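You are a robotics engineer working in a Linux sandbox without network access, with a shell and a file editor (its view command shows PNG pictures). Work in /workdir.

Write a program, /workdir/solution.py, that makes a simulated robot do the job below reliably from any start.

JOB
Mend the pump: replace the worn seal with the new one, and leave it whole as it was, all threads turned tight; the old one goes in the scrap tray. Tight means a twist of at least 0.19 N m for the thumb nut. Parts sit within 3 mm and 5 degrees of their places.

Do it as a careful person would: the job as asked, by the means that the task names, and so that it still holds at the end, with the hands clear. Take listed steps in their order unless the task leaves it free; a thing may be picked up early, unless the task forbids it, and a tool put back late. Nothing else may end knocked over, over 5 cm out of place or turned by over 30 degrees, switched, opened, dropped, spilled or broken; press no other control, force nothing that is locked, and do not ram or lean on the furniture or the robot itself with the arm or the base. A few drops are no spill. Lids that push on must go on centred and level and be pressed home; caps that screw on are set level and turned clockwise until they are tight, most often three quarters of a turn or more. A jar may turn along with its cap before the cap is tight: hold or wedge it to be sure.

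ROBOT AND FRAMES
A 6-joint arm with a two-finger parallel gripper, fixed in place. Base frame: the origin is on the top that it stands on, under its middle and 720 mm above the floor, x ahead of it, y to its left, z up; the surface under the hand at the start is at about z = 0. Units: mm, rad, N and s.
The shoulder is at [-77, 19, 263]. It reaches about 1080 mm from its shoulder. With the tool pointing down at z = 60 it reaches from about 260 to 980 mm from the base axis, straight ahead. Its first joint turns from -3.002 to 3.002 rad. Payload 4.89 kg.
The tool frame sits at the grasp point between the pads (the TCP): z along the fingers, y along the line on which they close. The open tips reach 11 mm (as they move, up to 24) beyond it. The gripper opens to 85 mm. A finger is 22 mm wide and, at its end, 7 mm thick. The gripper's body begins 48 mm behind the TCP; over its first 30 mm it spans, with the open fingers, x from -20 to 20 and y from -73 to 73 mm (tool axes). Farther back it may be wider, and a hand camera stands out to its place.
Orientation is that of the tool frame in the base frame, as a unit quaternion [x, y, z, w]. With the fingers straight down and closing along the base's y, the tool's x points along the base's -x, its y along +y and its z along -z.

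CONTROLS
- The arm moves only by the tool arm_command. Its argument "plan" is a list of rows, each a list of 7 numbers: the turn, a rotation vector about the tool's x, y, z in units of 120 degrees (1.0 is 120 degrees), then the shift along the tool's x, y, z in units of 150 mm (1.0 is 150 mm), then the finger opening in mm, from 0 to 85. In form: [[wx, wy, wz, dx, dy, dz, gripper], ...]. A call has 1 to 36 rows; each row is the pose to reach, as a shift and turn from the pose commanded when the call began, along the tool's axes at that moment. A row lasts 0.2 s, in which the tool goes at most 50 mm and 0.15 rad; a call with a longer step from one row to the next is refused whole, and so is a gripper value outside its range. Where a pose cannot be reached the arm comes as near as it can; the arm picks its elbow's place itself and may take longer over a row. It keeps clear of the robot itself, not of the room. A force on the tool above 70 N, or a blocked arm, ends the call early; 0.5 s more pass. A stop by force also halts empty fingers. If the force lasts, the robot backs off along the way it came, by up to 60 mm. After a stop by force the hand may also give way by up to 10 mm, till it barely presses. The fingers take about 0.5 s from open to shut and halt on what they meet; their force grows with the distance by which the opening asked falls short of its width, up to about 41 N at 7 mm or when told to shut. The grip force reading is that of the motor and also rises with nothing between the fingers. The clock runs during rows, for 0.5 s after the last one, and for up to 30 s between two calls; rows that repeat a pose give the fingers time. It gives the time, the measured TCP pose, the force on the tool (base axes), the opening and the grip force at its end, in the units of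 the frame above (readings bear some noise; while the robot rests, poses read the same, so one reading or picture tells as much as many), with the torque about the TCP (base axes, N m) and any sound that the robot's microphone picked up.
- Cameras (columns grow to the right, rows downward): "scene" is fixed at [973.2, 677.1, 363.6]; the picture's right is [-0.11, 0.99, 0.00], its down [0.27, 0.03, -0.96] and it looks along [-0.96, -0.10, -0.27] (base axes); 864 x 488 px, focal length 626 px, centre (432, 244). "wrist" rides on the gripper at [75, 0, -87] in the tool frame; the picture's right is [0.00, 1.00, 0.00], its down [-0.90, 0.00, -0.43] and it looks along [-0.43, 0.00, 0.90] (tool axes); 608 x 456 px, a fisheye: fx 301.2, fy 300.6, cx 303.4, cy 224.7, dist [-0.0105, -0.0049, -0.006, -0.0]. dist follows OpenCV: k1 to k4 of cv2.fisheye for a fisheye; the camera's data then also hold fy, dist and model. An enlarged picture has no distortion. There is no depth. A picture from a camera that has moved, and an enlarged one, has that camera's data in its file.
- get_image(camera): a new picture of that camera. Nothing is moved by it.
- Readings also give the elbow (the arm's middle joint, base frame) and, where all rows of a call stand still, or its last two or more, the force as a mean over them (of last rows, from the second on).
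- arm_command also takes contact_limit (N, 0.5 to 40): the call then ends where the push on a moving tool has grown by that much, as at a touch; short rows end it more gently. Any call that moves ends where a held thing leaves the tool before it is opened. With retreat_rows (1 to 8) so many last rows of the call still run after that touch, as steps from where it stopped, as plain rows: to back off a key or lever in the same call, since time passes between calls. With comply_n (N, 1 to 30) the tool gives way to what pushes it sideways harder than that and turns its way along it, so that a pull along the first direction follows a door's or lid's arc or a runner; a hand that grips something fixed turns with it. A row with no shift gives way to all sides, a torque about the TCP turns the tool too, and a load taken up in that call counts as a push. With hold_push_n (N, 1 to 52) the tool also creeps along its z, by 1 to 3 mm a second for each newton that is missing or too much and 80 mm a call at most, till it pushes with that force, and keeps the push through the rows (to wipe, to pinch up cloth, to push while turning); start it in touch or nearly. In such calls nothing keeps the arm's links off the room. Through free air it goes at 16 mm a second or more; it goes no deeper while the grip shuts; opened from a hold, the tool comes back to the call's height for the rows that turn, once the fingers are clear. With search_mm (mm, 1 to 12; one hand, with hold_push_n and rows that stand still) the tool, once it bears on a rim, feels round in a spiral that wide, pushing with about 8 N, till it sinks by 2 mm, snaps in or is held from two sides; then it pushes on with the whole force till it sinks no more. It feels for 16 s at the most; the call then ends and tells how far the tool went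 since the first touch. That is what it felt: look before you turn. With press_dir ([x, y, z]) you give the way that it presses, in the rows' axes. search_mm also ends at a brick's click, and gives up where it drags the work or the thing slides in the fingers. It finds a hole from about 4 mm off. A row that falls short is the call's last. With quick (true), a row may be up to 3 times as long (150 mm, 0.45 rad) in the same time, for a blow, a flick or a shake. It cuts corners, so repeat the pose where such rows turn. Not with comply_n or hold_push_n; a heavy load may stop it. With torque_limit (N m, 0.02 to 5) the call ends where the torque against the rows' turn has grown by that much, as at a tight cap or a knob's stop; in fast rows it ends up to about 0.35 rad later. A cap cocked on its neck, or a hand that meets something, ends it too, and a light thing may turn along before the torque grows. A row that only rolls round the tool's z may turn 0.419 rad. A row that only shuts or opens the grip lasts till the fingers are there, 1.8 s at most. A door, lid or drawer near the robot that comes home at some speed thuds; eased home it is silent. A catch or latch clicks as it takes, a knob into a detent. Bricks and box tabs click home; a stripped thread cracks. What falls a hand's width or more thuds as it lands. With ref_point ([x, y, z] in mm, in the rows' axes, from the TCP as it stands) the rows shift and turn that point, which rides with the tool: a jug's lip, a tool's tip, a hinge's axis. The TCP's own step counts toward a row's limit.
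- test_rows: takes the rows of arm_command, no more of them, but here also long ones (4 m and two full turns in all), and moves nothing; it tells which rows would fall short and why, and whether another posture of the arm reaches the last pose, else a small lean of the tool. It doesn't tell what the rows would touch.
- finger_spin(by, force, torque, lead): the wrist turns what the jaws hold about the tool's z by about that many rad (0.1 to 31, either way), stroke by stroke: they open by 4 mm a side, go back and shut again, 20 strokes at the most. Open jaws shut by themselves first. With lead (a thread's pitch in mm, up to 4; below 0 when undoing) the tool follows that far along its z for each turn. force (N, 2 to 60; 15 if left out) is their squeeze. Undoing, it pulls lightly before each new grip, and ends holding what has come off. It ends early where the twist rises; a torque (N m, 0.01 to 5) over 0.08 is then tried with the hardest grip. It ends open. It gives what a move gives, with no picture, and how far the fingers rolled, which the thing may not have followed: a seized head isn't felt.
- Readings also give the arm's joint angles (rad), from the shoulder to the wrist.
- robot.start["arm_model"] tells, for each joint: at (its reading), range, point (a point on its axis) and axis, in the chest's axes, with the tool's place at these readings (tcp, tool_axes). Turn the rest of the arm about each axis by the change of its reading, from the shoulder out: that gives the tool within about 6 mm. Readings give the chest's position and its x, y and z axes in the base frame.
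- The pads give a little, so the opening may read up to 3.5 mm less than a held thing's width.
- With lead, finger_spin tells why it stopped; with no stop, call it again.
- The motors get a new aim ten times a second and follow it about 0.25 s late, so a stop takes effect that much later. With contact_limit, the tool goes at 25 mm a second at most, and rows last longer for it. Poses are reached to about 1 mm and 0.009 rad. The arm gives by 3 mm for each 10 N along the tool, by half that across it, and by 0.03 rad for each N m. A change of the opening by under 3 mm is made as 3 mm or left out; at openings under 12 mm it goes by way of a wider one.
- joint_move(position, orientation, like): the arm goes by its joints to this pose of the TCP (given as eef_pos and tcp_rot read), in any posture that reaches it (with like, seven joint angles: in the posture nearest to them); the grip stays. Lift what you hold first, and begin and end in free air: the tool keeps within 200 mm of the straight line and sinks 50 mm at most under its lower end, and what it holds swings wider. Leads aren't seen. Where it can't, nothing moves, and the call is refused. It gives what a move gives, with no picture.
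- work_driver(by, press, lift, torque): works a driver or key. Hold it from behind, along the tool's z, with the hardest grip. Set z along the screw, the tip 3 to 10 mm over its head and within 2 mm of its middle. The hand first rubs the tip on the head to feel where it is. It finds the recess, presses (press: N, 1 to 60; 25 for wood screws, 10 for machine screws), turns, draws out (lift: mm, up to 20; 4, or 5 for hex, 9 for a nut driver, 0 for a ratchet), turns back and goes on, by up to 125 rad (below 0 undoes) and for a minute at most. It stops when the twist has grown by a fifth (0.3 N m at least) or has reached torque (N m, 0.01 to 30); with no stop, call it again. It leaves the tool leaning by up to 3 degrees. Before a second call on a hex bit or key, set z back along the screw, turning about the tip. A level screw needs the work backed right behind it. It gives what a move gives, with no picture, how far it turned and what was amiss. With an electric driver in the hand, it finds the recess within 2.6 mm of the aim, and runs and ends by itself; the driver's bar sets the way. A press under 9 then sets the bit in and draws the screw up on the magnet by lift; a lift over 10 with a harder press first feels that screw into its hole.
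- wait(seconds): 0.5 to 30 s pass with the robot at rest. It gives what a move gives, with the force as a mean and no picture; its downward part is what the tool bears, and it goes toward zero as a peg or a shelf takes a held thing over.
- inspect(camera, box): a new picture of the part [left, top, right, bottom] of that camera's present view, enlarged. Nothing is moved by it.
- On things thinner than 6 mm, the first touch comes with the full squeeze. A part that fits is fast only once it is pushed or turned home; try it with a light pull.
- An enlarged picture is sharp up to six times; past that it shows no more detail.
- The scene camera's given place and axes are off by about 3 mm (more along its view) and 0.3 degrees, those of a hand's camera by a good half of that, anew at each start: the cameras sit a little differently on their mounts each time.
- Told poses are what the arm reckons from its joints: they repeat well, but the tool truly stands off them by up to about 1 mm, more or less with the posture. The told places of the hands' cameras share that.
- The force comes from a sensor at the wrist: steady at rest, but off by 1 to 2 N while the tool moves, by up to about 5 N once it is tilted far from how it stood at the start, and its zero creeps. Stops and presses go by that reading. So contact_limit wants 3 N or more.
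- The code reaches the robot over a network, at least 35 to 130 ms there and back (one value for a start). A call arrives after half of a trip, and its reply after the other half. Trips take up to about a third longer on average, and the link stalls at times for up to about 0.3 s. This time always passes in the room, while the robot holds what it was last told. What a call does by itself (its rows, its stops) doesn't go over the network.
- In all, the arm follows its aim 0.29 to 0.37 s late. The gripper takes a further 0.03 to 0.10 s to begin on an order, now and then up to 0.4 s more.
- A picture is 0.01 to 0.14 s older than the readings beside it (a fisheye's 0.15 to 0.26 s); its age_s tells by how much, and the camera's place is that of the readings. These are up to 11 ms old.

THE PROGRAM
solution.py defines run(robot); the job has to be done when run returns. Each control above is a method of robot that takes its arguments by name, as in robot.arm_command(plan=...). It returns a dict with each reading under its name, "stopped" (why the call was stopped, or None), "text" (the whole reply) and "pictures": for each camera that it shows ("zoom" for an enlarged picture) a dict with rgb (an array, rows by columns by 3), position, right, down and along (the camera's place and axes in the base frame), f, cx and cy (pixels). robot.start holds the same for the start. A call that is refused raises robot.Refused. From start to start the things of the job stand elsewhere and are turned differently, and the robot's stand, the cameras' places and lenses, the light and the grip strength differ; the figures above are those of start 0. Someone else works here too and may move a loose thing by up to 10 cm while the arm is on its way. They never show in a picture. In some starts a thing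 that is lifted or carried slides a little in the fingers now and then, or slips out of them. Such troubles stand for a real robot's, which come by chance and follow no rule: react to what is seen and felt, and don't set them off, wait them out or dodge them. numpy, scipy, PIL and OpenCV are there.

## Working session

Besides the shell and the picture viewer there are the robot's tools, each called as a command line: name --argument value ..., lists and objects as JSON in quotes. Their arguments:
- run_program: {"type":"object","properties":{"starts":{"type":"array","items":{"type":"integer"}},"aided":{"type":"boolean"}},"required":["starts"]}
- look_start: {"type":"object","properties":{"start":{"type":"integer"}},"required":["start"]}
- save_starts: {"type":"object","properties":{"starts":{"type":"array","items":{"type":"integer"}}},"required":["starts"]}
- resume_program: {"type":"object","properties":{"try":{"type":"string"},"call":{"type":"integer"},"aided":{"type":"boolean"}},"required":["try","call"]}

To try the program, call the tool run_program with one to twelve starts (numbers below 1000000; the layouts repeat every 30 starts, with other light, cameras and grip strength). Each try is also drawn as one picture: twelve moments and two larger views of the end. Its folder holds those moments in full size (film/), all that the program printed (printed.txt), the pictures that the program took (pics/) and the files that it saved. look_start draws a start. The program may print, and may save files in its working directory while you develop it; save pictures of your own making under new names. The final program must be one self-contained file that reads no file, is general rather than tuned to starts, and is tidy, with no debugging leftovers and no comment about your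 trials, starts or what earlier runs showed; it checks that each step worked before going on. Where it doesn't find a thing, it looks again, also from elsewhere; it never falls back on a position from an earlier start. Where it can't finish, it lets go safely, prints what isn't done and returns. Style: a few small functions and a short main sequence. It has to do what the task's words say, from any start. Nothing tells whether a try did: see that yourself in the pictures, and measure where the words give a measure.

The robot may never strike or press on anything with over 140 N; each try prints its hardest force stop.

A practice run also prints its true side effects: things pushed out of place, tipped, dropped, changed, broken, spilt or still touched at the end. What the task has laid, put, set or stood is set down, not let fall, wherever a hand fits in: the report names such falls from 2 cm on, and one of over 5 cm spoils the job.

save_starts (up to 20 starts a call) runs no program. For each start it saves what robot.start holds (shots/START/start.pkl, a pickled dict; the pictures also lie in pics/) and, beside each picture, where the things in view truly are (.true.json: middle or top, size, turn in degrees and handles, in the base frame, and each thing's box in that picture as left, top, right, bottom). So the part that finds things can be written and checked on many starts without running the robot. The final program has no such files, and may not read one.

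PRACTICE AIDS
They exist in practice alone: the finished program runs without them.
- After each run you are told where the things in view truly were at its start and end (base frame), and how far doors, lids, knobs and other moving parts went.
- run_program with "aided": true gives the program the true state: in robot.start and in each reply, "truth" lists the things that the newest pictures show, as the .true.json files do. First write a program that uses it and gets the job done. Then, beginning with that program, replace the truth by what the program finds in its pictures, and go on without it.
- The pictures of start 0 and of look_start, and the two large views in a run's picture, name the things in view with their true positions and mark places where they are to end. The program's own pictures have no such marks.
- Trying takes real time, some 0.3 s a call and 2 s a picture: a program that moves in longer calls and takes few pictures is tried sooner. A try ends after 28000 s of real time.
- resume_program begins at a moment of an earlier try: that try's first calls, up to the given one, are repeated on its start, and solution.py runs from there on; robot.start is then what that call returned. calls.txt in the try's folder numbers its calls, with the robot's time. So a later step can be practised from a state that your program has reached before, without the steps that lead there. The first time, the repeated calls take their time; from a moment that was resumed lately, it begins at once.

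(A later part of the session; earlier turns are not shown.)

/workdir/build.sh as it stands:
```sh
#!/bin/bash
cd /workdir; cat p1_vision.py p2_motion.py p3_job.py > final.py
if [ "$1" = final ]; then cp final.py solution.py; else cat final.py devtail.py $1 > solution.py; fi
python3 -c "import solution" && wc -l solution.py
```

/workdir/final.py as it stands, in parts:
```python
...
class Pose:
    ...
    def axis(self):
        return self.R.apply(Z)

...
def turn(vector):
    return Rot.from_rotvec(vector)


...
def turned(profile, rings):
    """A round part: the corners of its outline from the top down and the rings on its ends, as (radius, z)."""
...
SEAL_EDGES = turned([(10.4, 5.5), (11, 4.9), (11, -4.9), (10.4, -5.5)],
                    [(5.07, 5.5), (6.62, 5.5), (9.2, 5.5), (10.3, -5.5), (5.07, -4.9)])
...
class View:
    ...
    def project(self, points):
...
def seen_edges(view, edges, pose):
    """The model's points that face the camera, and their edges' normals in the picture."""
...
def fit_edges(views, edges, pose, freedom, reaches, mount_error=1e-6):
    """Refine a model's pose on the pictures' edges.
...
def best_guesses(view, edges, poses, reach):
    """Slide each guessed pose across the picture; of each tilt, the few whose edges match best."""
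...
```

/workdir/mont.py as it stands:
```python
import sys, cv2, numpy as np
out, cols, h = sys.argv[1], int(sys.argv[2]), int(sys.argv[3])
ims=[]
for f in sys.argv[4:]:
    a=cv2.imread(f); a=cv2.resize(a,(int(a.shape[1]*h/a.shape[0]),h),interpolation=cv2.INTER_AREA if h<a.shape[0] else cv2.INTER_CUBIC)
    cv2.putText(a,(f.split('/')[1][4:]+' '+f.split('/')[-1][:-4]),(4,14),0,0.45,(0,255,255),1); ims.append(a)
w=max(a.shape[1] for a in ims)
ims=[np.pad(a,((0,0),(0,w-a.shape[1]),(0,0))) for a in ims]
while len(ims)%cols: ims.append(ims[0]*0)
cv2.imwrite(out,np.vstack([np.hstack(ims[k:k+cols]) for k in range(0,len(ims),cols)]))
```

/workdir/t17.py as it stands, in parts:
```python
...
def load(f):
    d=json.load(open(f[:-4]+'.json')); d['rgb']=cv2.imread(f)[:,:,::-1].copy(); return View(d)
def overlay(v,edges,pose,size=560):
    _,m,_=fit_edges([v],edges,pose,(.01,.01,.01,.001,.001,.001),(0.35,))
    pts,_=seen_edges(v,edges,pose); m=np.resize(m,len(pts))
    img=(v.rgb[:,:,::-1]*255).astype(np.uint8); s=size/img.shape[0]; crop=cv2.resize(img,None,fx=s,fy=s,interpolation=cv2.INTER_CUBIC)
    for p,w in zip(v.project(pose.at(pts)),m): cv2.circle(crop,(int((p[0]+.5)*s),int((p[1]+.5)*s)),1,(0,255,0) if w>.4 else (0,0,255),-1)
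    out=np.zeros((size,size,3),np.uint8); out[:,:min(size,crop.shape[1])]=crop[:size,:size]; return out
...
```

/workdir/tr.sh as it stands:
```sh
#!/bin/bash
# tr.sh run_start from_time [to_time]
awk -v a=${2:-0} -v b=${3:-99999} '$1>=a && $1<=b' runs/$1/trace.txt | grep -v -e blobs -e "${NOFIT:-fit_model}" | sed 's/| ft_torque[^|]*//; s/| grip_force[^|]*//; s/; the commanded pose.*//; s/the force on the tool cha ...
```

resume_program --try "028_start141" --call 199 --aided true

```text
start 141: the program ran to its end; ended at 1468 s after 711 calls; force stops 0; side effects: none; picture: runs/040_start141/film.png
truly, at the start (base frame, mm): new seal middle [248.0, 532.0, 11.0], turned 36.0 degrees; pump head middle [304.0, 757.0, 62.0], turned 45.0 degrees; thumb nut middle [284.0, 737.0, 82.0], turned 45.0 degrees; thumb nut middle [324.0, 776.0, 82.0], turned 45.0 degrees; scrap top [474.0, 898.0, 4.0], turned 42.0 degrees; seal rest middle [277.0, 566.0, 7.0], turned 76.0 degrees; vacuum gauge middle [19.0, 415.0, 27.0], turned 45.0 degrees
truly, at the end (base frame, mm): new seal middle [422.0, 600.0, 6.0], turned -44.0 degrees; pump head middle [476.0, 706.0, 12.0], turned 45.0 degrees; thumb nut middle [396.0, 665.0, 8.0], turned 37.0 degrees; thumb nut middle [443.0, 617.0, 8.0], turned 38.0 degrees; worn seal middle [474.0, 902.0, 10.0], turned -63.0 degrees; scrap top [474.0, 898.0, 4.0], turned 42.0 degrees; seal rest middle [272.0, 568.0, 7.0], turned 76.0 degrees; vacuum gauge middle [19.0, 415.0, 27.0], turned 45.0 degrees; leaflet middle [163.0, 937.0, 133.0], turned 36.0 degrees; bleed screw middle [-37.0, 472.0, 23.0], turned 45.0 degrees
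Trying again: askew.
Trying again: the new seal is not in the fingers.
445.9 DROP [ 30.5 -11. ] -> [([55.0, -82.0, 6.0], 0)]
490.6 DROP [-21.4 -66.1] -> [([4.0, -63.0, 6.0], 0)]
530.5 DROP [ -9.2 -66.7] -> [([-12.0, -73.0, 11.0], 90)]
Trying again: askew.
Trying again: askew.
639.5 DROP [ 49.9 -22.4] -> [([87.0, -20.0, 11.0], 90)]
Trying again: askew.
Trying again: askew.
Trying again: askew.
Trying again: askew.
Trying again: askew.
Trying again: askew.
902.6 DROP [-6.5  1.1] -> [([0.0, -48.0, 16.0], 0)]
943.7 DROP [ 34.4 -41.4] -> [([35.0, -43.0, 16.0], 0)]
981.4 DROP [ 17.7 -65.6] -> [([21.0, -80.0, 6.0], 0)]
1020.1 DROP [-22.9  -5.8] -> []
Trying again: askew.
Trying again: askew.
Trying again: askew.
Trying again: askew.
Trying again: askew.
1253.1 DROP [17.9 -6.5] -> [([-119.0, -330.0, 6.0], 0)]
1364.4 DROP [39.5 -6.3] -> [([91.0, -6.0, 6.0], 0)]
1412.6 DROP [ 20.7 -69.9] -> [([14.0, -69.0, 6.0], 0)]
1450.8 DROP [ -6.3 -55.2] -> [([-27.0, -195.0, 6.0], 0)]
```

```bash
cd /workdir && (./tr.sh 040_start141 650 890; ./tr.sh 040_start141 1030 1240) | grep -e find -e "in place" -e look_in -e choose | sed 's/new seal//; s/look_in_hand -> None//' | cut -c1-130 | sed 's/choose_grasp.*->/   grasp/; s/find .*->/find/'
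```

```text
650.5 c133 find <[377.4 804.6  10.9] y-47.8 t89.8> 
658.4 c137 find <[377.7 804.8   9.7] y-47.6 t89.5> 
658.4 c137    grasp <[380.7 807.5  31. ] y-138.0 t180.0> 
674.9 c143  lean -89.7 w 21.6
695.9 c153 find <[372.1 603.9   8.2] y-15.3 t89.9> 
695.9 c153    grasp <[368.9 592.4  25.8] y-105.3 t135.0> 
712.4 c159  lean 133.9 w 21.6
712.4 c159 in place? <[369.1 592.2  19.6] y-105.7 t136.1> -0.5 [ -59.5 -157.6    5.5]
729.4 c167 find <[373.7 603.5   8.2] y-15.3 t90.0> 
729.4 c167    grasp <[376.9 615.   25.8] y-105.3 t135.0> 
745.7 c173  lean 43.6 w 22.1
745.7 c173 in place? <[367.9 584.7  19.1] y-104.9 t136.4> -0.5 [ -59.8 -158.5    5.5]
765.5 c181 find <[371.9 600.2   3.2] y-1.5 t0.4> 
765.5 c181    grasp <[371.9 600.2  25.6] y0.0 t180.0> 
781.7 c187  lean 178.1 w 21.6
804.3 c197 find <[418.7 555.3   2. ] y0.4 t179.7> 
804.3 c197    grasp <[410.3 546.9  25.7] y-135.0 t135.0> 
821.9 c203  lean -136.6 w 21.6
821.9 c203 in place? <[435.6 572.4  19.7] y-134.9 t134.2> 4.0 [ -57.9 -224.2    5.5]
841.9 c211 find <[424.9 555.4   8.5] y-44.1 t89.7> 
841.9 c211    grasp <[416.5 546.9  25.8] y-134.6 t135.2> 
859.6 c217  lean -39.7 w 21.6
859.6 c217 in place? <[434.8 564.8  18.5] y-134.4 t140.3> 1.5 [ -56.6 -229.3    5.5]
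879.8 c225 find <[427.8 558.1   3.2] y-0.3 t1.2> 
879.8 c225    grasp <[427.8 558.1  25.7] y0.0 t180.0> 
1032.6 c291 find <[376.8 711.5   4.6] y1.5 t179.0> 
1042.4 c295 find <[376.9 711.6   3.3] y-2.1 t179.6> 
1042.4 c295    grasp <[376.9 699.7  25.7] y-90.0 t135.0> 
1059.6 c301  lean -109.9 w 21.1
1059.6 c301 in place? <[376.  727.4  27.2] y-89.8 t160.1> -0.7 [ 21.4 -82.1   5.5]
1078.1 c309 find <[375.4 702.7   3.1] y0.9 t179.5> 
1078.1 c309    grasp <[375.4 702.7  25.6] y-75.0 t180.0> 
1094.5 c315  lean 178.2 w 22.1
1116.3 c325 find <[372.5 602.8   2.8] y0.3 t179.5> 
1116.3 c325    grasp <[364.1 594.4  25.7] y-135.0 t135.0> 
1134.5 c331  lean -136.2 w 22.1
1134.5 c331 in place? <[388.7 619.3  19.2] y-134.9 t134.2> 4.5 [ -57.3 -158.     5.5]
1157.6 c340 find <[355.  588.1   2.9] y-0.2 t179.7> 
1157.6 c340    grasp <[343.5 585.   25.7] y15.0 t135.0> 
1174.4 c346  lean 134.7 w 21.6
1174.4 c346 in place? <[374.6 593.6  16.5] y15.1 t135.3> 1.5 [ -82.7 -155.2    5.5]
1194.4 c354 find <[353.4 596.8   7.7] y-77.7 t89.6> 
1194.4 c354    grasp <[341.7 594.7  25.8] y10.5 t135.2> 
1211.5 c360  lean 42.9 w 21.1
1211.5 c360 in place? <[373.9 600.2  19.3] y10.2 t137.1> 0.9 [ -77.2 -148.8    5.5]
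1230.6 c368 find <[361.4 593.5   4.4] y-0.6 t0.9> 
1230.6 c368    grasp <[361.4 593.5  25.7] y0.0 t180.0> 
```

```bash
cd /workdir && cat > pic.py <<'E'
import glob,sys
def at(run,t):
    calls=[l.split() for l in open(f'runs/{run}/calls.txt') if 'get_image' in l or 'inspect' in l]
    pics=sorted(glob.glob(f'runs/{run}/pics/*.png'),key=lambda f:int(f.split('/')[-1].split('_')[0]))
    return calls,pics
if __name__=='__main__':
    calls,pics=at(sys.argv[1],0); print(len(calls),len(pics),pics[0],pics[-1],file=sys.stderr)
    for t in map(float,sys.argv[2:]):
        k=max(i for i,c in enumerate(calls) if float(c[1])<=t+.2 and c[3]=='inspect'); print(pics[k-len(calls)])
E
python3 mont.py v/a.png 5 340 $(python3 pic.py 040_start141 712.4 745.7 781.7 821.9 859.6 1059.6 1094.5 1174.4 695.9 729.4)
```

```text
268 231 runs/040_start141/pics/237_wrist.png runs/040_start141/pics/966_zoom.png
```

View /workdir/v/a.png

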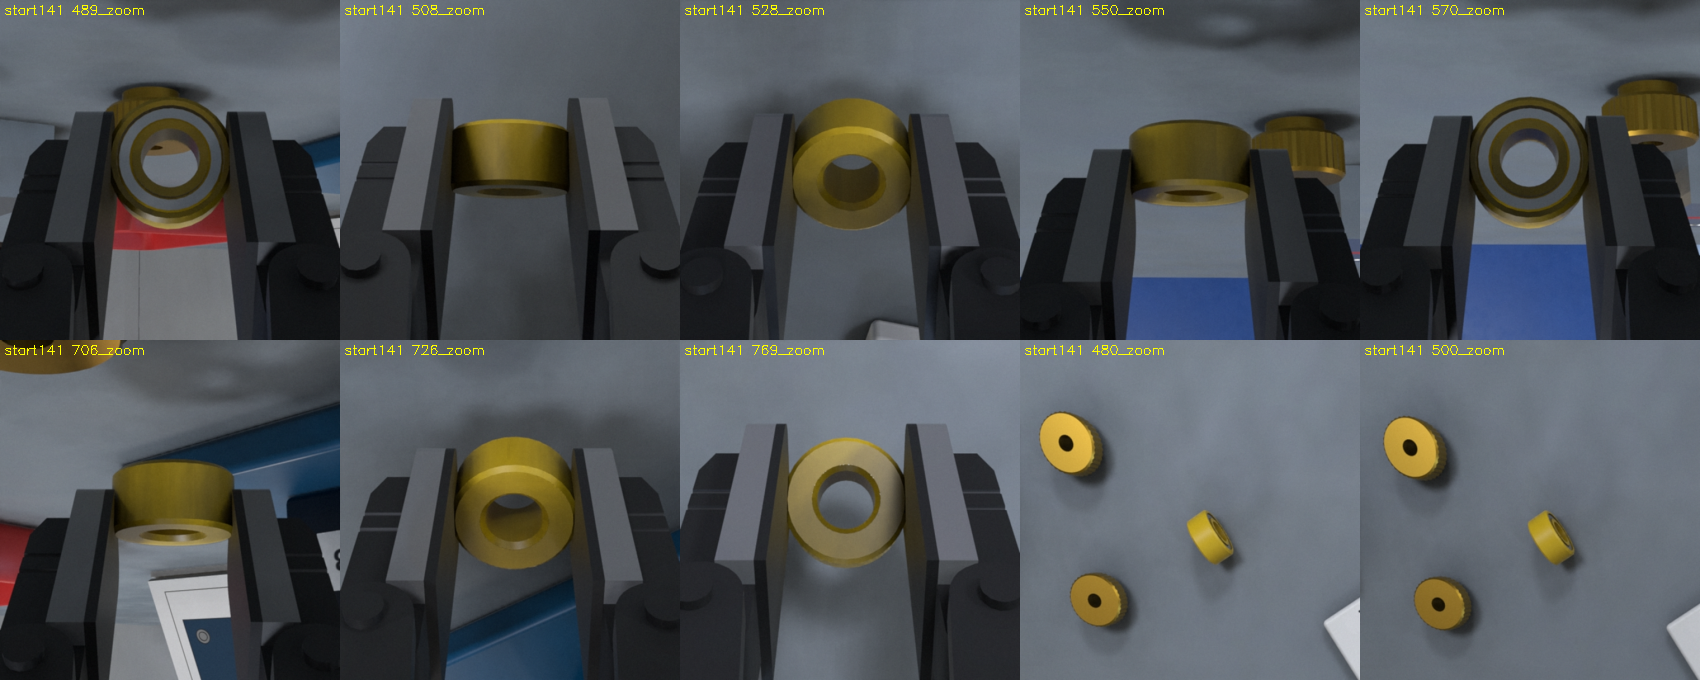

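```bash
cd /workdir && ./build.sh final; awk '$1>=711 && $1<=712.5' runs/040_start141/trace.txt | grep fit_model; cat > t24.py <<'E'
from t17 import *
def inhand(f):
    v=load(f); d=v.lens
    R=Rot.from_matrix(np.array([[0,1,0],[-.9,0,-.43],[-.43,0,.9]]).T)
    return v
import re
P='runs/040_start141/pics/'
w=load(P+'237_wrist.png'); out=[]
for n in (489,570,769):
    v=load(P+f'{n}_zoom.png'); v.camera=Pose(np.array([76.3,-.4,-88.4]),Rot.from_matrix(np.array([[0,1,0],[-.902,0,-.432],[-.432,0,.902]]).T))
    for lean in (-45,135):
        was=Pose(np.array([0,0,17.]),turn(np.radians(lean)*Y)*turn(np.pi*X))
        poses=[Pose(was.p+d*Z,turn(s*Y)*was.R) for d in (-4,0,4) for s in np.arange(-4,5)*.2]
        fits=[fit_edges([v],SEAL_EDGES,p,(3,1,4,.03,.15,.02),(1,.8,.6,.6,.35,.35)) for p in best_guesses(v,SEAL_EDGES,poses,8)]
        pose,m,_=max(fits,key=lambda f:np.sum(f[1]-.4))
        pts,_=seen_edges(v,SEAL_EDGES,pose); m=np.resize(m,len(pts))
        key=[round(float(np.hypot(*p[:2])),1) for p in pts]
        print(n,lean,pose.p.round(1),np.degrees(np.arctan2(-pose.axis[0],-pose.axis[2])).round(),round(np.sum(m-.4)),{k:(key.count(k),round(float(np.mean([x for x,kk in zip(m,key) if kk==k])),2)) for k in dict.fromkeys(key)})
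        c=overlay(v,SEAL_EDGES,pose,1100); u=v.project(pose.p)*1100/v.rgb.shape[0]; x,y=u.astype(int); out.append(c[y-230:y+230,x-230:x+230])
cv2.imwrite('v/a.png',np.hstack(out[:4]))
E
python3 t24.py
```

```text
1014 solution.py
712.4 c159 fit_model -> (<[ 1.5 -0.3 18.2] y-101.3 t46.1> 0.87) 
489 -45 [ 1.6 -0.3 17.6] -46.0 66 {11.0: (64, 0.82), 5.1: (48, 1.0), 6.6: (48, 0.47), 9.2: (48, 0.55)}
489 135 [ 1.3 -0.3 18. ] 134.0 79 {11.0: (64, 0.82), 10.3: (48, 0.88), 5.1: (48, 1.0)}
570 -45 [ 2.4 -0.2 18.2] -43.0 83 {11.0: (64, 0.82), 5.1: (48, 1.0), 6.6: (48, 0.61), 9.2: (48, 0.75)}
570 135 [ 1.8 -0.3 18.6] 134.0 78 {11.0: (64, 0.89), 10.3: (48, 0.76), 5.1: (48, 1.0)}
769 -45 [-8.9 -0.3 25.3] -22.0 31 {11.0: (64, 0.86), 5.1: (48, 0.67), 6.6: (48, 0.31), 9.2: (48, 0.25)}
769 135 [-7.3 -0.3 22.3] 135.0 88 {11.0: (64, 0.87), 10.3: (48, 1.0), 5.1: (48, 1.0)}
```

View /workdir/v/a.png

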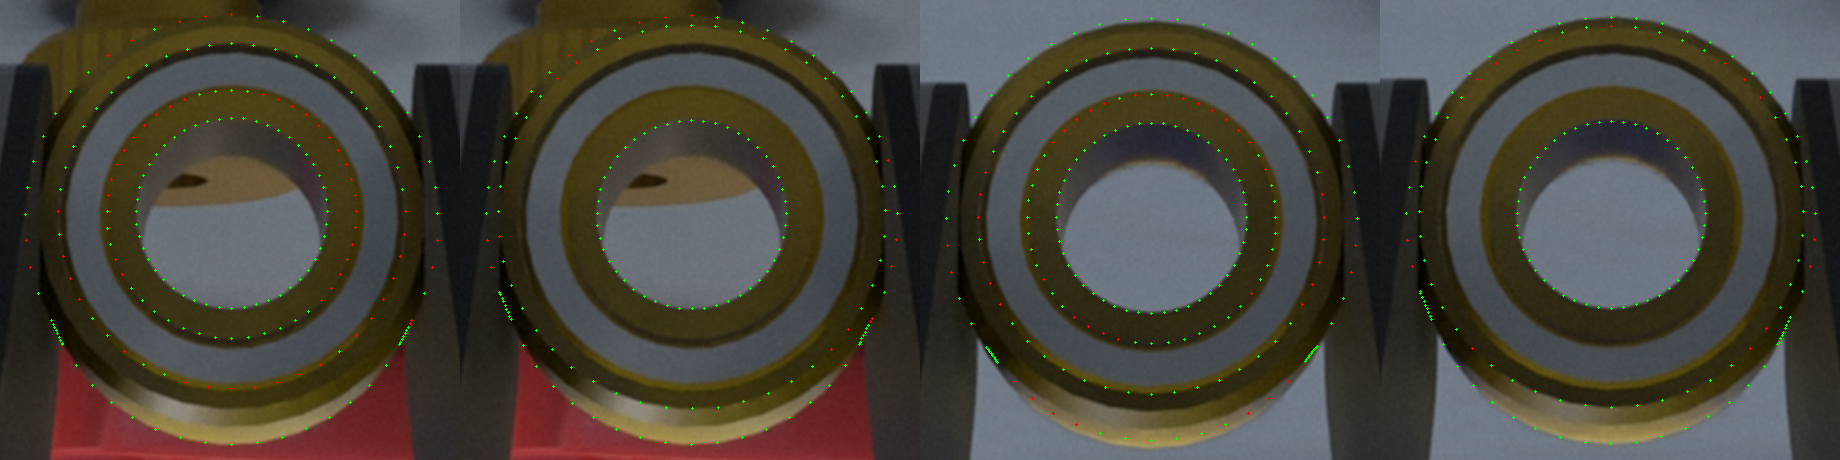

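```bash
cd /workdir && cat > t25.py <<'E'
from t17 import *
import re,glob,pic
from multiprocessing import Pool
num=lambda s: np.array(s.split(),float)
prof=[(10.4, 5.5), (11, 4.9), (11, -4.9), (10.4, -5.5)]; B=[(10.3,-5.5),(5.07,-4.9)]
V={'now':[(5.07,5.5),(6.62,5.5),(9.2,5.5)],'+ring':[(5.07,5.5),(6.62,5.5),(9.2,5.5),(10.3,5.5)],'spring':[(5.07,5.5),(6.85,5.3),(8.95,5.3),(10.3,5.5)],'s2':[(5.07,5.5),(6.85,5.3),(8.95,5.3)]}
V={k:turned(prof,r+B) for k,r in V.items()}
R=Rot.from_matrix(np.array([[0,1,0],[-.902,0,-.432],[-.432,0,.902]]).T)
def cases():
    P='runs/040_start141/pics/'; m=np.array([76.3,-.4,-88.4])
    for n,lean,x in ((489,-45,0),(570,-45,0),(769,135,-6),(528,180,0),(726,180,0)): yield P+f'{n}_zoom.png',m,lean,x
    for run in sorted(glob.glob('runs/028_start*')):
        T=open(run+'/trace.txt').read(); m=num(re.search(r'mount \[(.*?)\]',T)[1]); calls,pics=pic.at(run[5:],0)
        for kind in ('worn','new'):
            t=float(re.findall(r'grip_on  %s seal.*\n(?:.*\n)*?(\S+) c\d+ look_in_hand'%kind,T)[-1]); k=max(i for i,c in enumerate(calls) if float(c[1])<=t+.2 and c[3]=='inspect')
            yield pics[k-len(calls)],m,0,0
def one(c):
    f,m,lean,x=c; v=load(f); v.camera=Pose(m,R); s=f[8:16]+f' {lean:4d}'
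    for k,E in V.items():
        r=[]
        for l in (lean,lean+180):
            was=Pose(np.array([x,0,19.]),turn(np.radians(l)*Y)*turn(np.pi*X))
            poses=[Pose(was.p+d*Z,turn(a*Y)*was.R) for d in (-4,0,4) for a in np.arange(-2,3)*.2]
            fits=[fit_edges([v],E,p,(3,1,4,.03,.15,.02),(1,.8,.6,.6,.35,.35)) for p in best_guesses(v,E,poses,8)]
            r.append(max(fits,key=lambda f:np.sum(f[1]-.4)))
        s+=f' | {k} {np.sum(r[0][1]-.4)-np.sum(r[1][1]-.4):3.0f} {r[0][1].mean():.2f} x{r[0][0].p[0]:.1f}'
    return s
if __name__=='__main__':
    with Pool(4) as P: print('\n'.join(P.map(one,list(cases()))))
E
OMP_NUM_THREADS=1 python3 t25.py
```

```text
_start14  -45 | now -14 0.71 x1.6 | +ring  14 0.76 x1.3 | spring  43 0.87 x1.1 | s2  29 0.92 x1.4
_start14  -45 | now   4 0.79 x2.3 | +ring  17 0.77 x1.8 | spring  40 0.86 x1.7 | s2  37 0.95 x1.9
_start14  135 | now  61 0.94 x-7.3 | +ring  38 0.94 x-7.3 | spring  37 0.94 x-7.3 | s2  66 0.94 x-7.3
_start14  180 | now  25 0.82 x-0.5 | +ring  28 0.82 x-0.5 | spring  36 0.82 x-0.5 | s2  36 0.82 x-0.5
_start14  180 | now  27 0.84 x-0.9 | +ring  33 0.84 x-0.9 | spring  41 0.84 x-0.9 | s2  32 0.84 x-0.9
_start11    0 | now  38 0.82 x-1.0 | +ring  57 0.82 x-1.1 | spring  59 0.83 x-1.4 | s2  43 0.85 x-1.4
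_start11    0 | now  14 0.75 x-1.3 | +ring  40 0.78 x-1.4 | spring  58 0.85 x-1.5 | s2  37 0.86 x-1.5
_start13    0 | now  24 0.74 x-0.9 | +ring  45 0.76 x-0.7 | spring  56 0.80 x-1.1 | s2  42 0.83 x-1.4
_start13    0 | now  19 0.82 x-1.7 | +ring  48 0.85 x-1.6 | spring  64 0.91 x-1.8 | s2  36 0.90 x-1.8
_start13    0 | now  32 0.77 x-0.7 | +ring  48 0.76 x-0.6 | spring  60 0.81 x-1.0 | s2  43 0.82 x-1.0
_start13    0 | now  18 0.71 x-1.3 | +ring  43 0.75 x-1.3 | spring  54 0.79 x-1.4 | s2  27 0.75 x-1.6
_start13    0 | now  44 0.88 x-2.1 | +ring  64 0.87 x-2.1 | spring  54 0.83 x-2.6 | s2  41 0.87 x-2.6
_start13    0 | now  27 0.80 x-2.9 | +ring  54 0.83 x-2.8 | spring  61 0.86 x-2.9 | s2  37 0.85 x-3.0
_start13    0 | now  43 0.90 x0.0 | +ring  64 0.89 x-0.1 | spring  44 0.81 x-0.5 | s2  31 0.84 x-0.5
_start13    0 | now  37 0.87 x-0.5 | +ring  62 0.88 x-0.6 | spring  48 0.82 x-0.8 | s2  28 0.83 x-0.8
_start13    0 | now  38 0.83 x0.9 | +ring  52 0.81 x0.8 | spring  46 0.79 x0.5 | s2  32 0.81 x0.5
_start13    0 | now  38 0.91 x-1.4 | +ring  62 0.90 x-1.4 | spring  60 0.90 x-1.5 | s2  35 0.89 x-1.6
_start13    0 | now  50 0.89 x-0.5 | +ring  68 0.87 x-0.6 | spring  66 0.86 x-0.7 | s2  48 0.88 x-0.8
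_start13    0 | now  39 0.85 x-0.4 | +ring  66 0.87 x-0.5 | spring  71 0.89 x-0.6 | s2  51 0.91 x-0.7
_start13    0 | now  40 0.91 x-0.3 | +ring  63 0.90 x-0.3 | spring  52 0.86 x-0.8 | s2  35 0.88 x-0.8
_start13    0 | now  37 0.90 x0.1 | +ring  63 0.91 x0.1 | spring  62 0.90 x-0.0 | s2  40 0.91 x-0.0
_start13    0 | now  30 0.81 x0.3 | +ring  52 0.82 x0.2 | spring  59 0.85 x-0.1 | s2  38 0.85 x-0.2
_start13    0 | now  17 0.78 x-1.7 | +ring  43 0.81 x-1.7 | spring  59 0.87 x-1.8 | s2  32 0.85 x-1.9
_start13    0 | now  45 0.92 x-0.8 | +ring  63 0.89 x-0.9 | spring  47 0.83 x-1.4 | s2  32 0.86 x-1.4
_start13    0 | now  40 0.87 x-1.2 | +ring  68 0.89 x-1.3 | spring  65 0.88 x-1.4 | s2  40 0.86 x-1.4
_start14    0 | now  39 0.88 x-0.1 | +ring  61 0.88 x-0.1 | spring  45 0.82 x-0.5 | s2  38 0.88 x-0.5
_start14    0 | now  44 0.88 x-2.2 | +ring  69 0.88 x-2.4 | spring  62 0.86 x-2.5 | s2  42 0.87 x-2.5
_start14    0 | now  46 0.92 x0.1 | +ring  66 0.90 x-0.1 | spring  54 0.85 x-0.4 | s2  41 0.89 x-0.5
_start14    0 | now  39 0.90 x-0.8 | +ring  63 0.90 x-0.9 | spring  65 0.91 x-1.0 | s2  37 0.89 x-1.1
```

```bash
cd /workdir && cat p1_vision.py
```

```text
"""Replace the pump's seal: nuts off, head off, worn seal to the scrap tray,
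new seal on, head on, nuts on and tight.  Units: mm, rad, N, N m."""
from collections import defaultdict
from contextlib import suppress
from dataclasses import dataclass
from functools import cache

import cv2
import numpy as np
from scipy import ndimage
from scipy.spatial.transform import Rotation as Rot

X, Y, Z = np.eye(3)
SQUARE = np.pi / 2

# The pump's frame: on the bench under the plunger, x along the studs, y where the head's arrow points.
STUD_X = 28.0
BODY_TOP, HEAD_TOP, STUD_TOP = 50.0, 74.0, 84.0
PLUNGER_TOP, NUT_TIGHT, NUT_LOOSE = 66.0, 81.5, 87.7
PITCH = 1.0
CELL = 2.0              # the mesh of the bench's map
# Hue, its spread and the least saturation.
COLOURS = {"yellow": (45, 17, 0.27), "red": (0, 13, 0.42), "pale red": (4, 20, 0.25),
           "brown": (17, 11, 0.3), "blue": (208, 18, 0.4)}


class Trouble(Exception):
    """A step could not be done."""


class Astray(Trouble):
    """Things are not as they were thought to be, so the step needs a new look."""


# ---------------------------------------------------------------- geometry

@dataclass
class Pose:
    p: np.ndarray
    R: Rot = Rot.identity()

    def at(self, points):
        points = np.asarray(points, float)
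        return self.p + points @ self.R.as_matrix().T

    def __mul__(self, other):
        return Pose(self.at(other.p), self.R * other.R)

    def inv(self):
        return Pose(-self.R.inv().apply(self.p), self.R.inv())

    def raised(self, by):
        return Pose(self.p + by * Z, self.R)

    @property
    def yaw(self):
        return azimuth(self.R.apply(X))

    @property
    def axis(self):
        return self.R.apply(Z)

    @property
    def tilt(self):
        return np.arccos(np.clip(self.axis[2], -1, 1))


def turn(vector):
    return Rot.from_rotvec(vector)


def level(p, yaw=0.0):
    return Pose(np.array(p, float), turn(yaw * Z))


def wrap(angle):
    return (angle + np.pi) % (2 * np.pi) - np.pi


def heading(angle):
    return np.array([np.cos(angle), np.sin(angle), 0.0])


def azimuth(vector):
    return np.arctan2(vector[1], vector[0])


def apart(a, b):
    """Level distance."""
    return np.linalg.norm((np.asarray(a) - b)[..., :2], axis=-1)


def grid(xs, ys, z=0.0):
    x, y = np.meshgrid(xs, ys)
    return np.stack([x, y, np.full(x.shape, float(z))], -1)


# ---------------------------------------------------------------- shapes
# An edge model has a row per point: place, tangent and two normals.  With equal normals the edge shows
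# whenever its face does; with unequal ones only as an outline, when one face is turned away.

def circle(radius, z, normals=((0, 1), (0, 1)), x=0.0, n=48):
    """The normals are given as (outward, upward)."""
    out = np.array([heading(a) for a in np.arange(n) * 2 * np.pi / n])
    return np.stack([radius * out + [x, 0, z], np.cross(Z, out), *(r * out + up * Z for r, up in normals)], 1)


def over_studs(radius, z, n=48):
    return np.concatenate([circle(radius, z, x=x, n=n) for x in (-STUD_X, STUD_X)])


def turned(profile, rings):
    """A round part: the corners of its outline from the top down and the rings on its ends, as (radius, z)."""
    (radius, shoulder), (_, hip) = profile[1:3]
    normals = [(0, 1), *(np.diff(profile, axis=0)[:, ::-1] * [-1, 1]), (0, -1)]
    wall = [[radius * heading(a) + z * Z, Z, heading(a - np.pi / 48), heading(a + np.pi / 48)]
            for a in np.arange(48) * np.pi / 24 for z in np.arange(hip + 0.5, shoulder, 1.2)]
    return np.concatenate([wall] + [circle(*corner, normals[k:k + 2]) for k, corner in enumerate(profile)]
                          + [circle(r, z, [(0, np.sign(z))] * 2) for r, z in rings])


def outline(corners, z, step=2.0):
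    rows = []
    for a, b in zip(corners, np.roll(corners, -1, 0)):
        length = np.hypot(*(b - a))
        along = np.append(b - a, 0) / length
        rows += [[np.append(a, z) + s * along, along, Z, Z] for s in np.arange(step / 2, length, step)]
    return np.array(rows)


def rectangle(x, y):
    return np.array([[-x, -y], [x, -y], [x, y], [-x, y]], float)


@dataclass(eq=False)
class Kind:
    name: str
    edges: np.ndarray   # about the part's middle, z up
    colour: str
    radius: float       # half the width at which it is gripped
    half: float         # half its height
    grip: float         # the TCP's height over its middle
    opening: float


ARROW = outline(np.array([[-2.6, -13], [2.6, -13], [2.6, 2.7], [7, 2.7], [0, 13], [-7, 2.7], [-2.6, 2.7]]), 12, step=1)
SEAL_EDGES = turned([(10.4, 5.5), (11, 4.9), (11, -4.9), (10.4, -5.5)],
                    [(5.07, 5.5), (6.62, 5.5), (9.2, 5.5), (10.3, -5.5), (5.07, -4.9)])
NUT_EDGES = turned([(11.6, 7.5), (12.3, 6.7), (12.3, -2.3), (7.9, -7.5)],
                   [(3.3, 7.5), (11.6, 7.5), (11.5, -2.7), (7.9, -7.5), (4.05, -7.5), (3.3, -6.8)])
HEAD_SIDE = [outline(rectangle(38, 12), 18, step=4), circle(7.5, 26, n=12)]
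HEAD_FACES = [[outline(rectangle(38, 18), 12), over_studs(3.6, 12, n=24), ARROW], HEAD_SIDE,
              [outline(rectangle(38, 18), 12), over_studs(4.95, 12, n=24), circle(13, 12)], HEAD_SIDE]
HEAD_EDGES = np.concatenate([np.concatenate(face) @ turn(quarters * SQUARE * X).as_matrix()
                             for quarters, face in enumerate(HEAD_FACES)])
NUT_TOPS = np.concatenate([over_studs(radius, HEAD_TOP + 15) for radius in (3.3, 11.6)])
PUMP_EDGES = np.concatenate([NUT_TOPS, ARROW + [(HEAD_TOP - 12) * Z, 0 * Z, 0 * Z, 0 * Z]])

NEW_SEAL = Kind("new seal", SEAL_EDGES, "yellow", 11.0, 5.5, 20.0, 36)
WORN_SEAL = Kind("worn seal", SEAL_EDGES, "brown", 11.0, 5.5, 20.0, 36)
NUT = Kind("thumb nut", NUT_EDGES, "yellow", 12.4, 7.5, 19.5, 38)
HEAD = Kind("pump head", HEAD_EDGES, "pale red", 38.0, 12.0, 8.0, 85)


# ---------------------------------------------------------------- pictures

class View:
    """A picture with its lens and its camera's pose."""

    def __init__(self, picture, camera=None):
        axes = np.array([picture[k] for k in ("right", "down", "along")])
        self.camera = camera or Pose(np.array(picture["position"], float), Rot.from_matrix(axes.T))
        self.lens = picture
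        self.rgb = picture["rgb"].astype(np.float32) / 255

    def project(self, points):
        lens = self.lens
        x, y, z = np.moveaxis(self.camera.inv().at(points), -1, 0)
        if "dist" in lens:
            r = np.hypot(x, y) + 1e-9
            t = np.arctan2(r, z)
            scale = t * np.polyval([*lens["dist"][::-1], 1], t * t) / r
        else:
            scale = 1 / np.maximum(z, 1e-3)
        return np.stack([lens["cx"] - 0.5 + lens["f"] * x * scale,
                         lens["cy"] - 0.5 + lens.get("fy", lens["f"]) * y * scale], -1)

    def pixels_per_mm(self, point):
        return self.lens["f"] / np.linalg.norm(point - self.camera.p)

    def sample(self, image, points):
        """The image's values where these points show; 0 outside of it."""
        return pick_pixels(image, self.project(points))

    def mask(self, colour):
        """Where the picture has this colour, once its greys are balanced."""
        rgb = cv2.GaussianBlur(self.rgb, (0, 0), 0.7)
        _, saturation, value = cv2.split(cv2.cvtColor(rgb, cv2.COLOR_RGB2HSV))
        grey = np.median(rgb[(saturation < 0.35) & (value > 0.25)], 0)
        hue, saturation, value = cv2.split(cv2.cvtColor(rgb / grey, cv2.COLOR_RGB2HSV))
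        middle, spread, least = COLOURS[colour]
        return np.float32((abs((hue - middle + 180) % 360 - 180) < spread) & (saturation > least) & (value > 0.3))

    def slopes(self, blur):
        """Colour gradients across columns and rows, per blur width."""
        lab = cv2.GaussianBlur(cv2.cvtColor(self.rgb, cv2.COLOR_RGB2Lab), (0, 0), blur)
        return [cv2.Sobel(lab, -1, dx, 1 - dx, scale=blur / 8) for dx in (1, 0)]

    def patches(self, mask, cells):
        """How deep each cell of a grid lies within a patch of the mask."""
        return ndimage.distance_transform_edt(ndimage.binary_fill_holes(self.sample(mask, cells) > 0.5), CELL)

    def bare(self):
        """Where the picture shows plain surface."""
        return np.float32((np.linalg.norm(np.dstack(self.slopes(1.2)), axis=2) < 2) & (self.mask("red") < 0.5))


def pick_pixels(image, uv):
    flat = uv.reshape(-1, 2).astype(np.float32)
    rows = np.pad(flat, ((0, 1024 - len(flat) % 1024), (0, 0))).reshape(-1, 1024, 2)
    values = cv2.remap(image, rows, None, cv2.INTER_LINEAR)
    return values.reshape(-1, *image.shape[2:])[:len(flat)].reshape(*uv.shape[:-1], *image.shape[2:])


def seen_edges(view, edges, pose):
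    """The model's points that face the camera, and their edges' normals in the picture."""
    sight = pose.inv().at(view.camera.p) - edges[:, 0]
    sight /= np.linalg.norm(sight, axis=1, keepdims=True)
    a, b = np.einsum("nkj,nj->kn", edges[:, 2:], sight)
    edges = edges[(a * b < 0) | ((a == b) & (a > 0.3))]
    along = view.project(pose.at(edges[:, 0] + 0.1 * edges[:, 1])) - view.project(pose.at(edges[:, 0]))
    along /= np.linalg.norm(along, axis=1, keepdims=True) + 1e-9
    return edges[:, 0], along[:, ::-1] * [1, -1]


def edge_strength(gradients, uv, normals):
    """The change across an edge at these pixels, less the change along it."""
    gx, gy = (pick_pixels(g, uv) for g in gradients)
    nx, ny = normals[..., :1], normals[..., 1:]
    return np.linalg.norm(gx * nx + gy * ny, axis=-1) - np.linalg.norm(gy * nx - gx * ny, axis=-1)


def match_edges(view, gradients, edges, pose, reach):
    """For each visible model point the picture's edge within reach (mm): points, normals, pixels, weights."""
    points, normals = seen_edges(view, edges, pose)
    uv = view.project(pose.at(points))
    offsets = np.linspace(-1, 1, 21) * max(reach * view.pixels_per_mm(pose.p), 1.5)
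    strength = edge_strength(gradients, uv[:, None] + offsets[:, None] * normals[:, None], normals[:, None])
    inner = strength[:, 1:-1]
    peaks = np.where((inner >= strength[:, :-2]) & (inner > strength[:, 2:]), np.maximum(inner, 0), 0)
    best = 1 + np.argmax(peaks * (1 - 0.5 * np.linspace(-1, 1, 19) ** 2), 1)
    before, top, after = (strength[np.arange(len(uv)), best + k] for k in (-1, 0, 1))
    found = peaks.max(1) > 0
    fine = np.where(found, 0.5 * (after - before) / np.maximum(2 * top - before - after, 1e-6), 0)
    shift = offsets[best] + fine * (offsets[1] - offsets[0])
    return points, normals, uv + shift[:, None] * normals, found * np.clip((top - 0.6) / 1.5, 0, 1)


def fit_edges(views, edges, pose, freedom, reaches, mount_error=1e-6):
    """Refine a model's pose on the pictures' edges.

    freedom: how far the pose may be off, in shift and turn.  mount_error: how far the camera may be off.
    Gives the pose, the weight with which each edge point was found in place, and the camera's offset
    along its own axes."""
    sigma = np.append(np.maximum(freedom, 1e-6), [mount_error] * 3)
    gradients = [v.slopes(max(0.9, 0.1 * v.pixels_per_mm(pose.p))) for v in views]

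    def placed(x, offset=0):
        return Pose(pose.p + x[:3] - offset, turn(x[3:6]) * pose.R)

    def misses(x):
        return np.concatenate([
            ((v.project(placed(x, v.camera.R.apply(x[6:])).at(points)) - uv) * normals).sum(1) / v.pixels_per_mm(pose.p)
            for v, (points, normals, uv, _) in zip(views, matches)])

    x = np.zeros(9)
    for reach in reaches:
        matches = [match_edges(v, g, edges, placed(x, v.camera.R.apply(x[6:])), reach) for v, g in zip(views, gradients)]
        clear = np.concatenate([m[3] for m in matches])
        miss = misses(x)
        jacobian = np.stack([misses(x + 1e-4 * e) - miss for e in np.eye(9)], 1) / 1e-4
        step = np.zeros(9)
        for _ in range(4):
            weight = clear / (1 + ((miss + jacobian @ step) / (reach / 3)) ** 2) / 0.3 ** 2
            step = -np.linalg.solve(jacobian.T * weight @ jacobian + np.diag(sigma ** -2),
                                    jacobian.T * weight @ miss + x / sigma ** 2)
        x += step
    return placed(x), clear * (np.abs(misses(x)) < 0.25), x[6:]


def best_guesses(view, edges, poses, reach):
    """Slide each guessed pose across the picture; of each tilt, the few whose edges match best."""
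    step = max(0.7, reach / 20)
    gradients = view.slopes(max(1.0, step / 2 * view.pixels_per_mm(poses[0].p)))
    steps = np.arange(-reach, reach + 0.1, step)
    shifts = grid(steps, steps).reshape(-1, 3)
    ranked = defaultdict(list)
    for pose in poses:
        points, normals = (a[::1 + len(a) // 70] for a in seen_edges(view, edges, pose))
        middle = pose.at(points.mean(0))
        slide = view.project(middle + shifts) - view.project(middle)
        strength = edge_strength(gradients, view.project(pose.at(points)) + slide[:, None], normals[None])
        score = np.clip(strength / 4, 0, 1).sum(1) / (len(points) + 10)
        ranked[round(pose.tilt, 1)].append((score.max(), Pose(pose.p + shifts[score.argmax()], pose.R)))
    return [pose for alike in ranked.values() for _, pose in sorted(alike, key=lambda r: -r[0])[:3]]


def fit_model(view, edges, poses, reach, freedom=(3, 3, 5, 0.15, 0.15, 0.1)):
    """The best fit that any of these guesses leads to, and the share of its edges that match."""
    fits = [fit_edges([view], edges, pose, freedom, (1, 0.8, 0.6, 0.6, 0.35, 0.35))
            for pose in best_guesses(view, edges, poses, reach)]
    pose, matched, _ = max(fits, key=lambda fit: np.sum(fit[1] - 0.4))
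    return pose, matched.sum() / max(len(matched), 60)


def attitudes(kind, point):
    """The ways in which a loose part may lie there."""
    if kind is HEAD:
        return [level(point, yaw) * Pose(rise * Z, turn(roll * X)) for yaw in np.arange(0, 2 * np.pi, 0.08)
                for roll, rise in ((0, 0), (SQUARE, 14), (np.pi, 0))]
    leaning = [Pose(point + 4 * Z, turn(tilt * heading(way)))
               for tilt in (0.35, 0.7, 1.05, SQUARE, 2.4) for way in np.arange(0, 2 * np.pi, 0.2)]
    return leaning + [Pose(point + rise * Z, turn(flip * X)) for rise in (0, 8) for flip in (0, np.pi)]


def spot_pump(view):
    """The pump's rough pose, but for a half turn: two brass nuts over a blue plate.  None if it isn't in view."""
    yellow, blue = view.mask("yellow"), view.mask("blue")
    cells = grid(np.arange(-1000, 1000, 4), np.arange(-1000, 1000, 4)).reshape(-1, 3)
    nuts = cells[(view.sample(yellow, cells + STUD_TOP * Z) > 0.5) & (apart(cells, 0) < 1000)]
    inside = np.concatenate([outline(rectangle(71, 46), z, step=10)[:, 0] for z in (5, 10)])
    outside = outline(rectangle(86, 61), 5, step=10)[:, 0]
    best, pose = 0.2, None
    for yaw in np.arange(0, np.pi, 0.05) if len(nuts) else ():
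        middles = nuts + STUD_X * heading(yaw)
        middles = middles[view.sample(yellow, middles + STUD_X * heading(yaw) + STUD_TOP * Z) > 0.5]
        if len(middles):
            on, off = (view.sample(blue, middles[:, None] + turn(yaw * Z).apply(p)).mean(1) for p in (inside, outside))
            score = on - 1.5 * off
            if score.max() > best:
                best, pose = score.max(), level(middles[score.argmax()], yaw)
    return pose
```

```bash
cd /workdir && cat p2_motion.py
```

```text
# ---------------------------------------------------------------- the arm

WRIST_END = 2.8         # the wrist rolls between this angle and its negative
WRIST_BACK, REACH = 240.0, 945.0    # the wrist's distance behind the TCP, and at most from the base's axis
HOVER, OUTLOOK = 125.0, 300.0    # the TCP's heights for carrying over the pump and for looking around


def down(p, yaw):
    """The tool pointing down with its camera toward yaw; it leans outward where that would be out of reach."""
    p = np.asarray(p, float)
    lean = np.arcsin(np.clip((apart(p, 0) + 0.2 * p[2] - REACH) / WRIST_BACK, 0, 0.6))
    return Pose(p, turn(lean * np.cross(heading(azimuth(p)), Z)) * turn(yaw * Z) * turn(np.pi * X))


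@cache
def hand_outline(opening):
    """Points on the fingers, the gripper and its camera, in the tool's frame."""
    pad, tip = opening / 2, np.interp(opening, [25, 35, 50, 76, 85], [24, 23, 21, 14.5, 11])
    slices = [(0, 11, pad + 7, tip), (0, 11, pad + 13, tip - 20), (0, 14, pad + 27, -20), (0, 20, 73, -50),
              (18, 74, 22, -78), (25, 78, 40, -105), (0, 45, 45, -150)]
    return np.concatenate([outline(rectangle(x, y), z, step=5)[:, 0] + middle * X for middle, x, y, z in slices])


class Arm:
    """Moves, grips and pictures.  While it holds a part, each move checks that the part is still there."""

    def __init__(self, robot):
        self.robot, self.opening, self.gripped, self.knocks = robot, 85.0, 0.0, 0
        self.holding = self.held = None     # the kind of part in the fingers, and its pose in the tool's frame
        self.note(robot.start)
        self.lens = robot.start["pictures"]["wrist"]
        self.mount = self.pose.inv() * View(self.lens).camera

    def note(self, reply):
        self.pose = Pose(np.array(reply["eef_pos"], float), Rot.from_quat(reply["tcp_rot"]))
        self.wrist, self.width = reply["joint angles"][-1], reply["gripper_width"]
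        self.twist = reply["ft_torque"][2]
        return reply

    def send(self, rows, **limits):
        """Run rows of (turn, shift).  Tells whether the call was stopped."""
        plan = [[float(v) for v in (*w / np.radians(120), *d / 150, self.opening)] for w, d in rows]
        stopped = self.note(self.robot.arm_command(plan=plan, **limits))["stopped"]
        if self.holding and self.width < max(self.gripped - 5, 5):
            kind = self.holding
            self.grip(kind.opening)     # the fingers may have shut on a pin instead
            raise Astray(f"the {kind.name} is not in the fingers")
        return bool(stopped)

    def move(self, goal, step, **limits):
        """Go straight to a pose, rolling the way that the wrist allows.  Tells whether it was stopped."""
        for _ in range(20):
            coming = self.wrist + wrap(azimuth(goal.p) - azimuth(self.pose.p))
            roll = wrap(coming + self.pose.yaw - goal.yaw) - coming
            lean = (self.pose.R.inv() * goal.R * turn(-roll * Z)).as_rotvec()
            roll = np.clip(coming + roll, -2.95, 2.95) - coming
            shift = self.pose.inv().at(goal.p)
            count = int(max(np.linalg.norm(shift) / step, (abs(roll) + np.linalg.norm(lean)) / 0.14)) + 1
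            shares = np.minimum(np.arange(1, min(count + 1, 20) + 1) / count, 1)
            if self.send([((turn(s * lean) * turn(s * roll * Z)).as_rotvec(), s * shift) for s in shares], **limits):
                return True
            if shares[-1] == 1:
                break
        if np.linalg.norm(goal.p - self.pose.p) > 12:
            raise Astray("a place is out of reach")
        return False

    def go(self, goal, exact=False):
        for _ in range(2 if exact else 1):
            if self.move(goal, 20 if self.holding else 40):
                self.knocks += 1
                raise (Astray if self.knocks < 2 else Trouble)("the arm met something on its way")

    def rise(self, height):
        if self.pose.p[2] < height - 3:
            self.go(self.pose.raised(height - self.pose.p[2]))

    def hover(self, goal):
        """Go up and across, till the tool is above a pose."""
        self.rise(HOVER)
        self.go(goal.raised(max(HOVER - goal.p[2], 0)))

    def touch(self, goal, step=2):
        """Creep toward a pose.  Tells whether something stopped the tool."""
        return self.move(goal, step, contact_limit=5)

    def grip(self, opening, kind=None):
        self.opening, self.holding, self.gripped = opening, kind, 0.0
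        self.send([(0 * Z, 0 * Z)])
        self.gripped = self.width

    def roll(self, angle, lead=0.0, step=0.4, about=0 * Z, **limits):
        """Roll about a line along the tool through this point of it, following a thread with that lead."""
        angles = np.linspace(0, angle, int(abs(angle) / step) + 2)[1:]
        return self.send([(a * Z, about - turn(a * Z).apply(about) + a / (2 * np.pi) * lead * Z) for a in angles], **limits)

    def look(self):
        reply = self.robot.get_image(camera="wrist")
        return View(reply["pictures"]["wrist"], self.pose * self.mount)

    def zoom(self, point, radius):
        """An enlarged picture of what lies around a point."""
        self.note(self.robot.wait(seconds=0.5))
        whole = View(self.lens, self.pose * self.mount)
        size = whole.rgb.shape[1::-1]
        half = np.clip(radius * whole.pixels_per_mm(point), size[0] / 12, min(size) / 2)
        middle = np.clip(whole.project(point), half, size - half)
        reply = self.robot.inspect(camera="wrist", box=[int(v) for v in (*middle - half, *middle + half)])
        return View(reply["pictures"]["zoom"], self.pose * self.mount)
```

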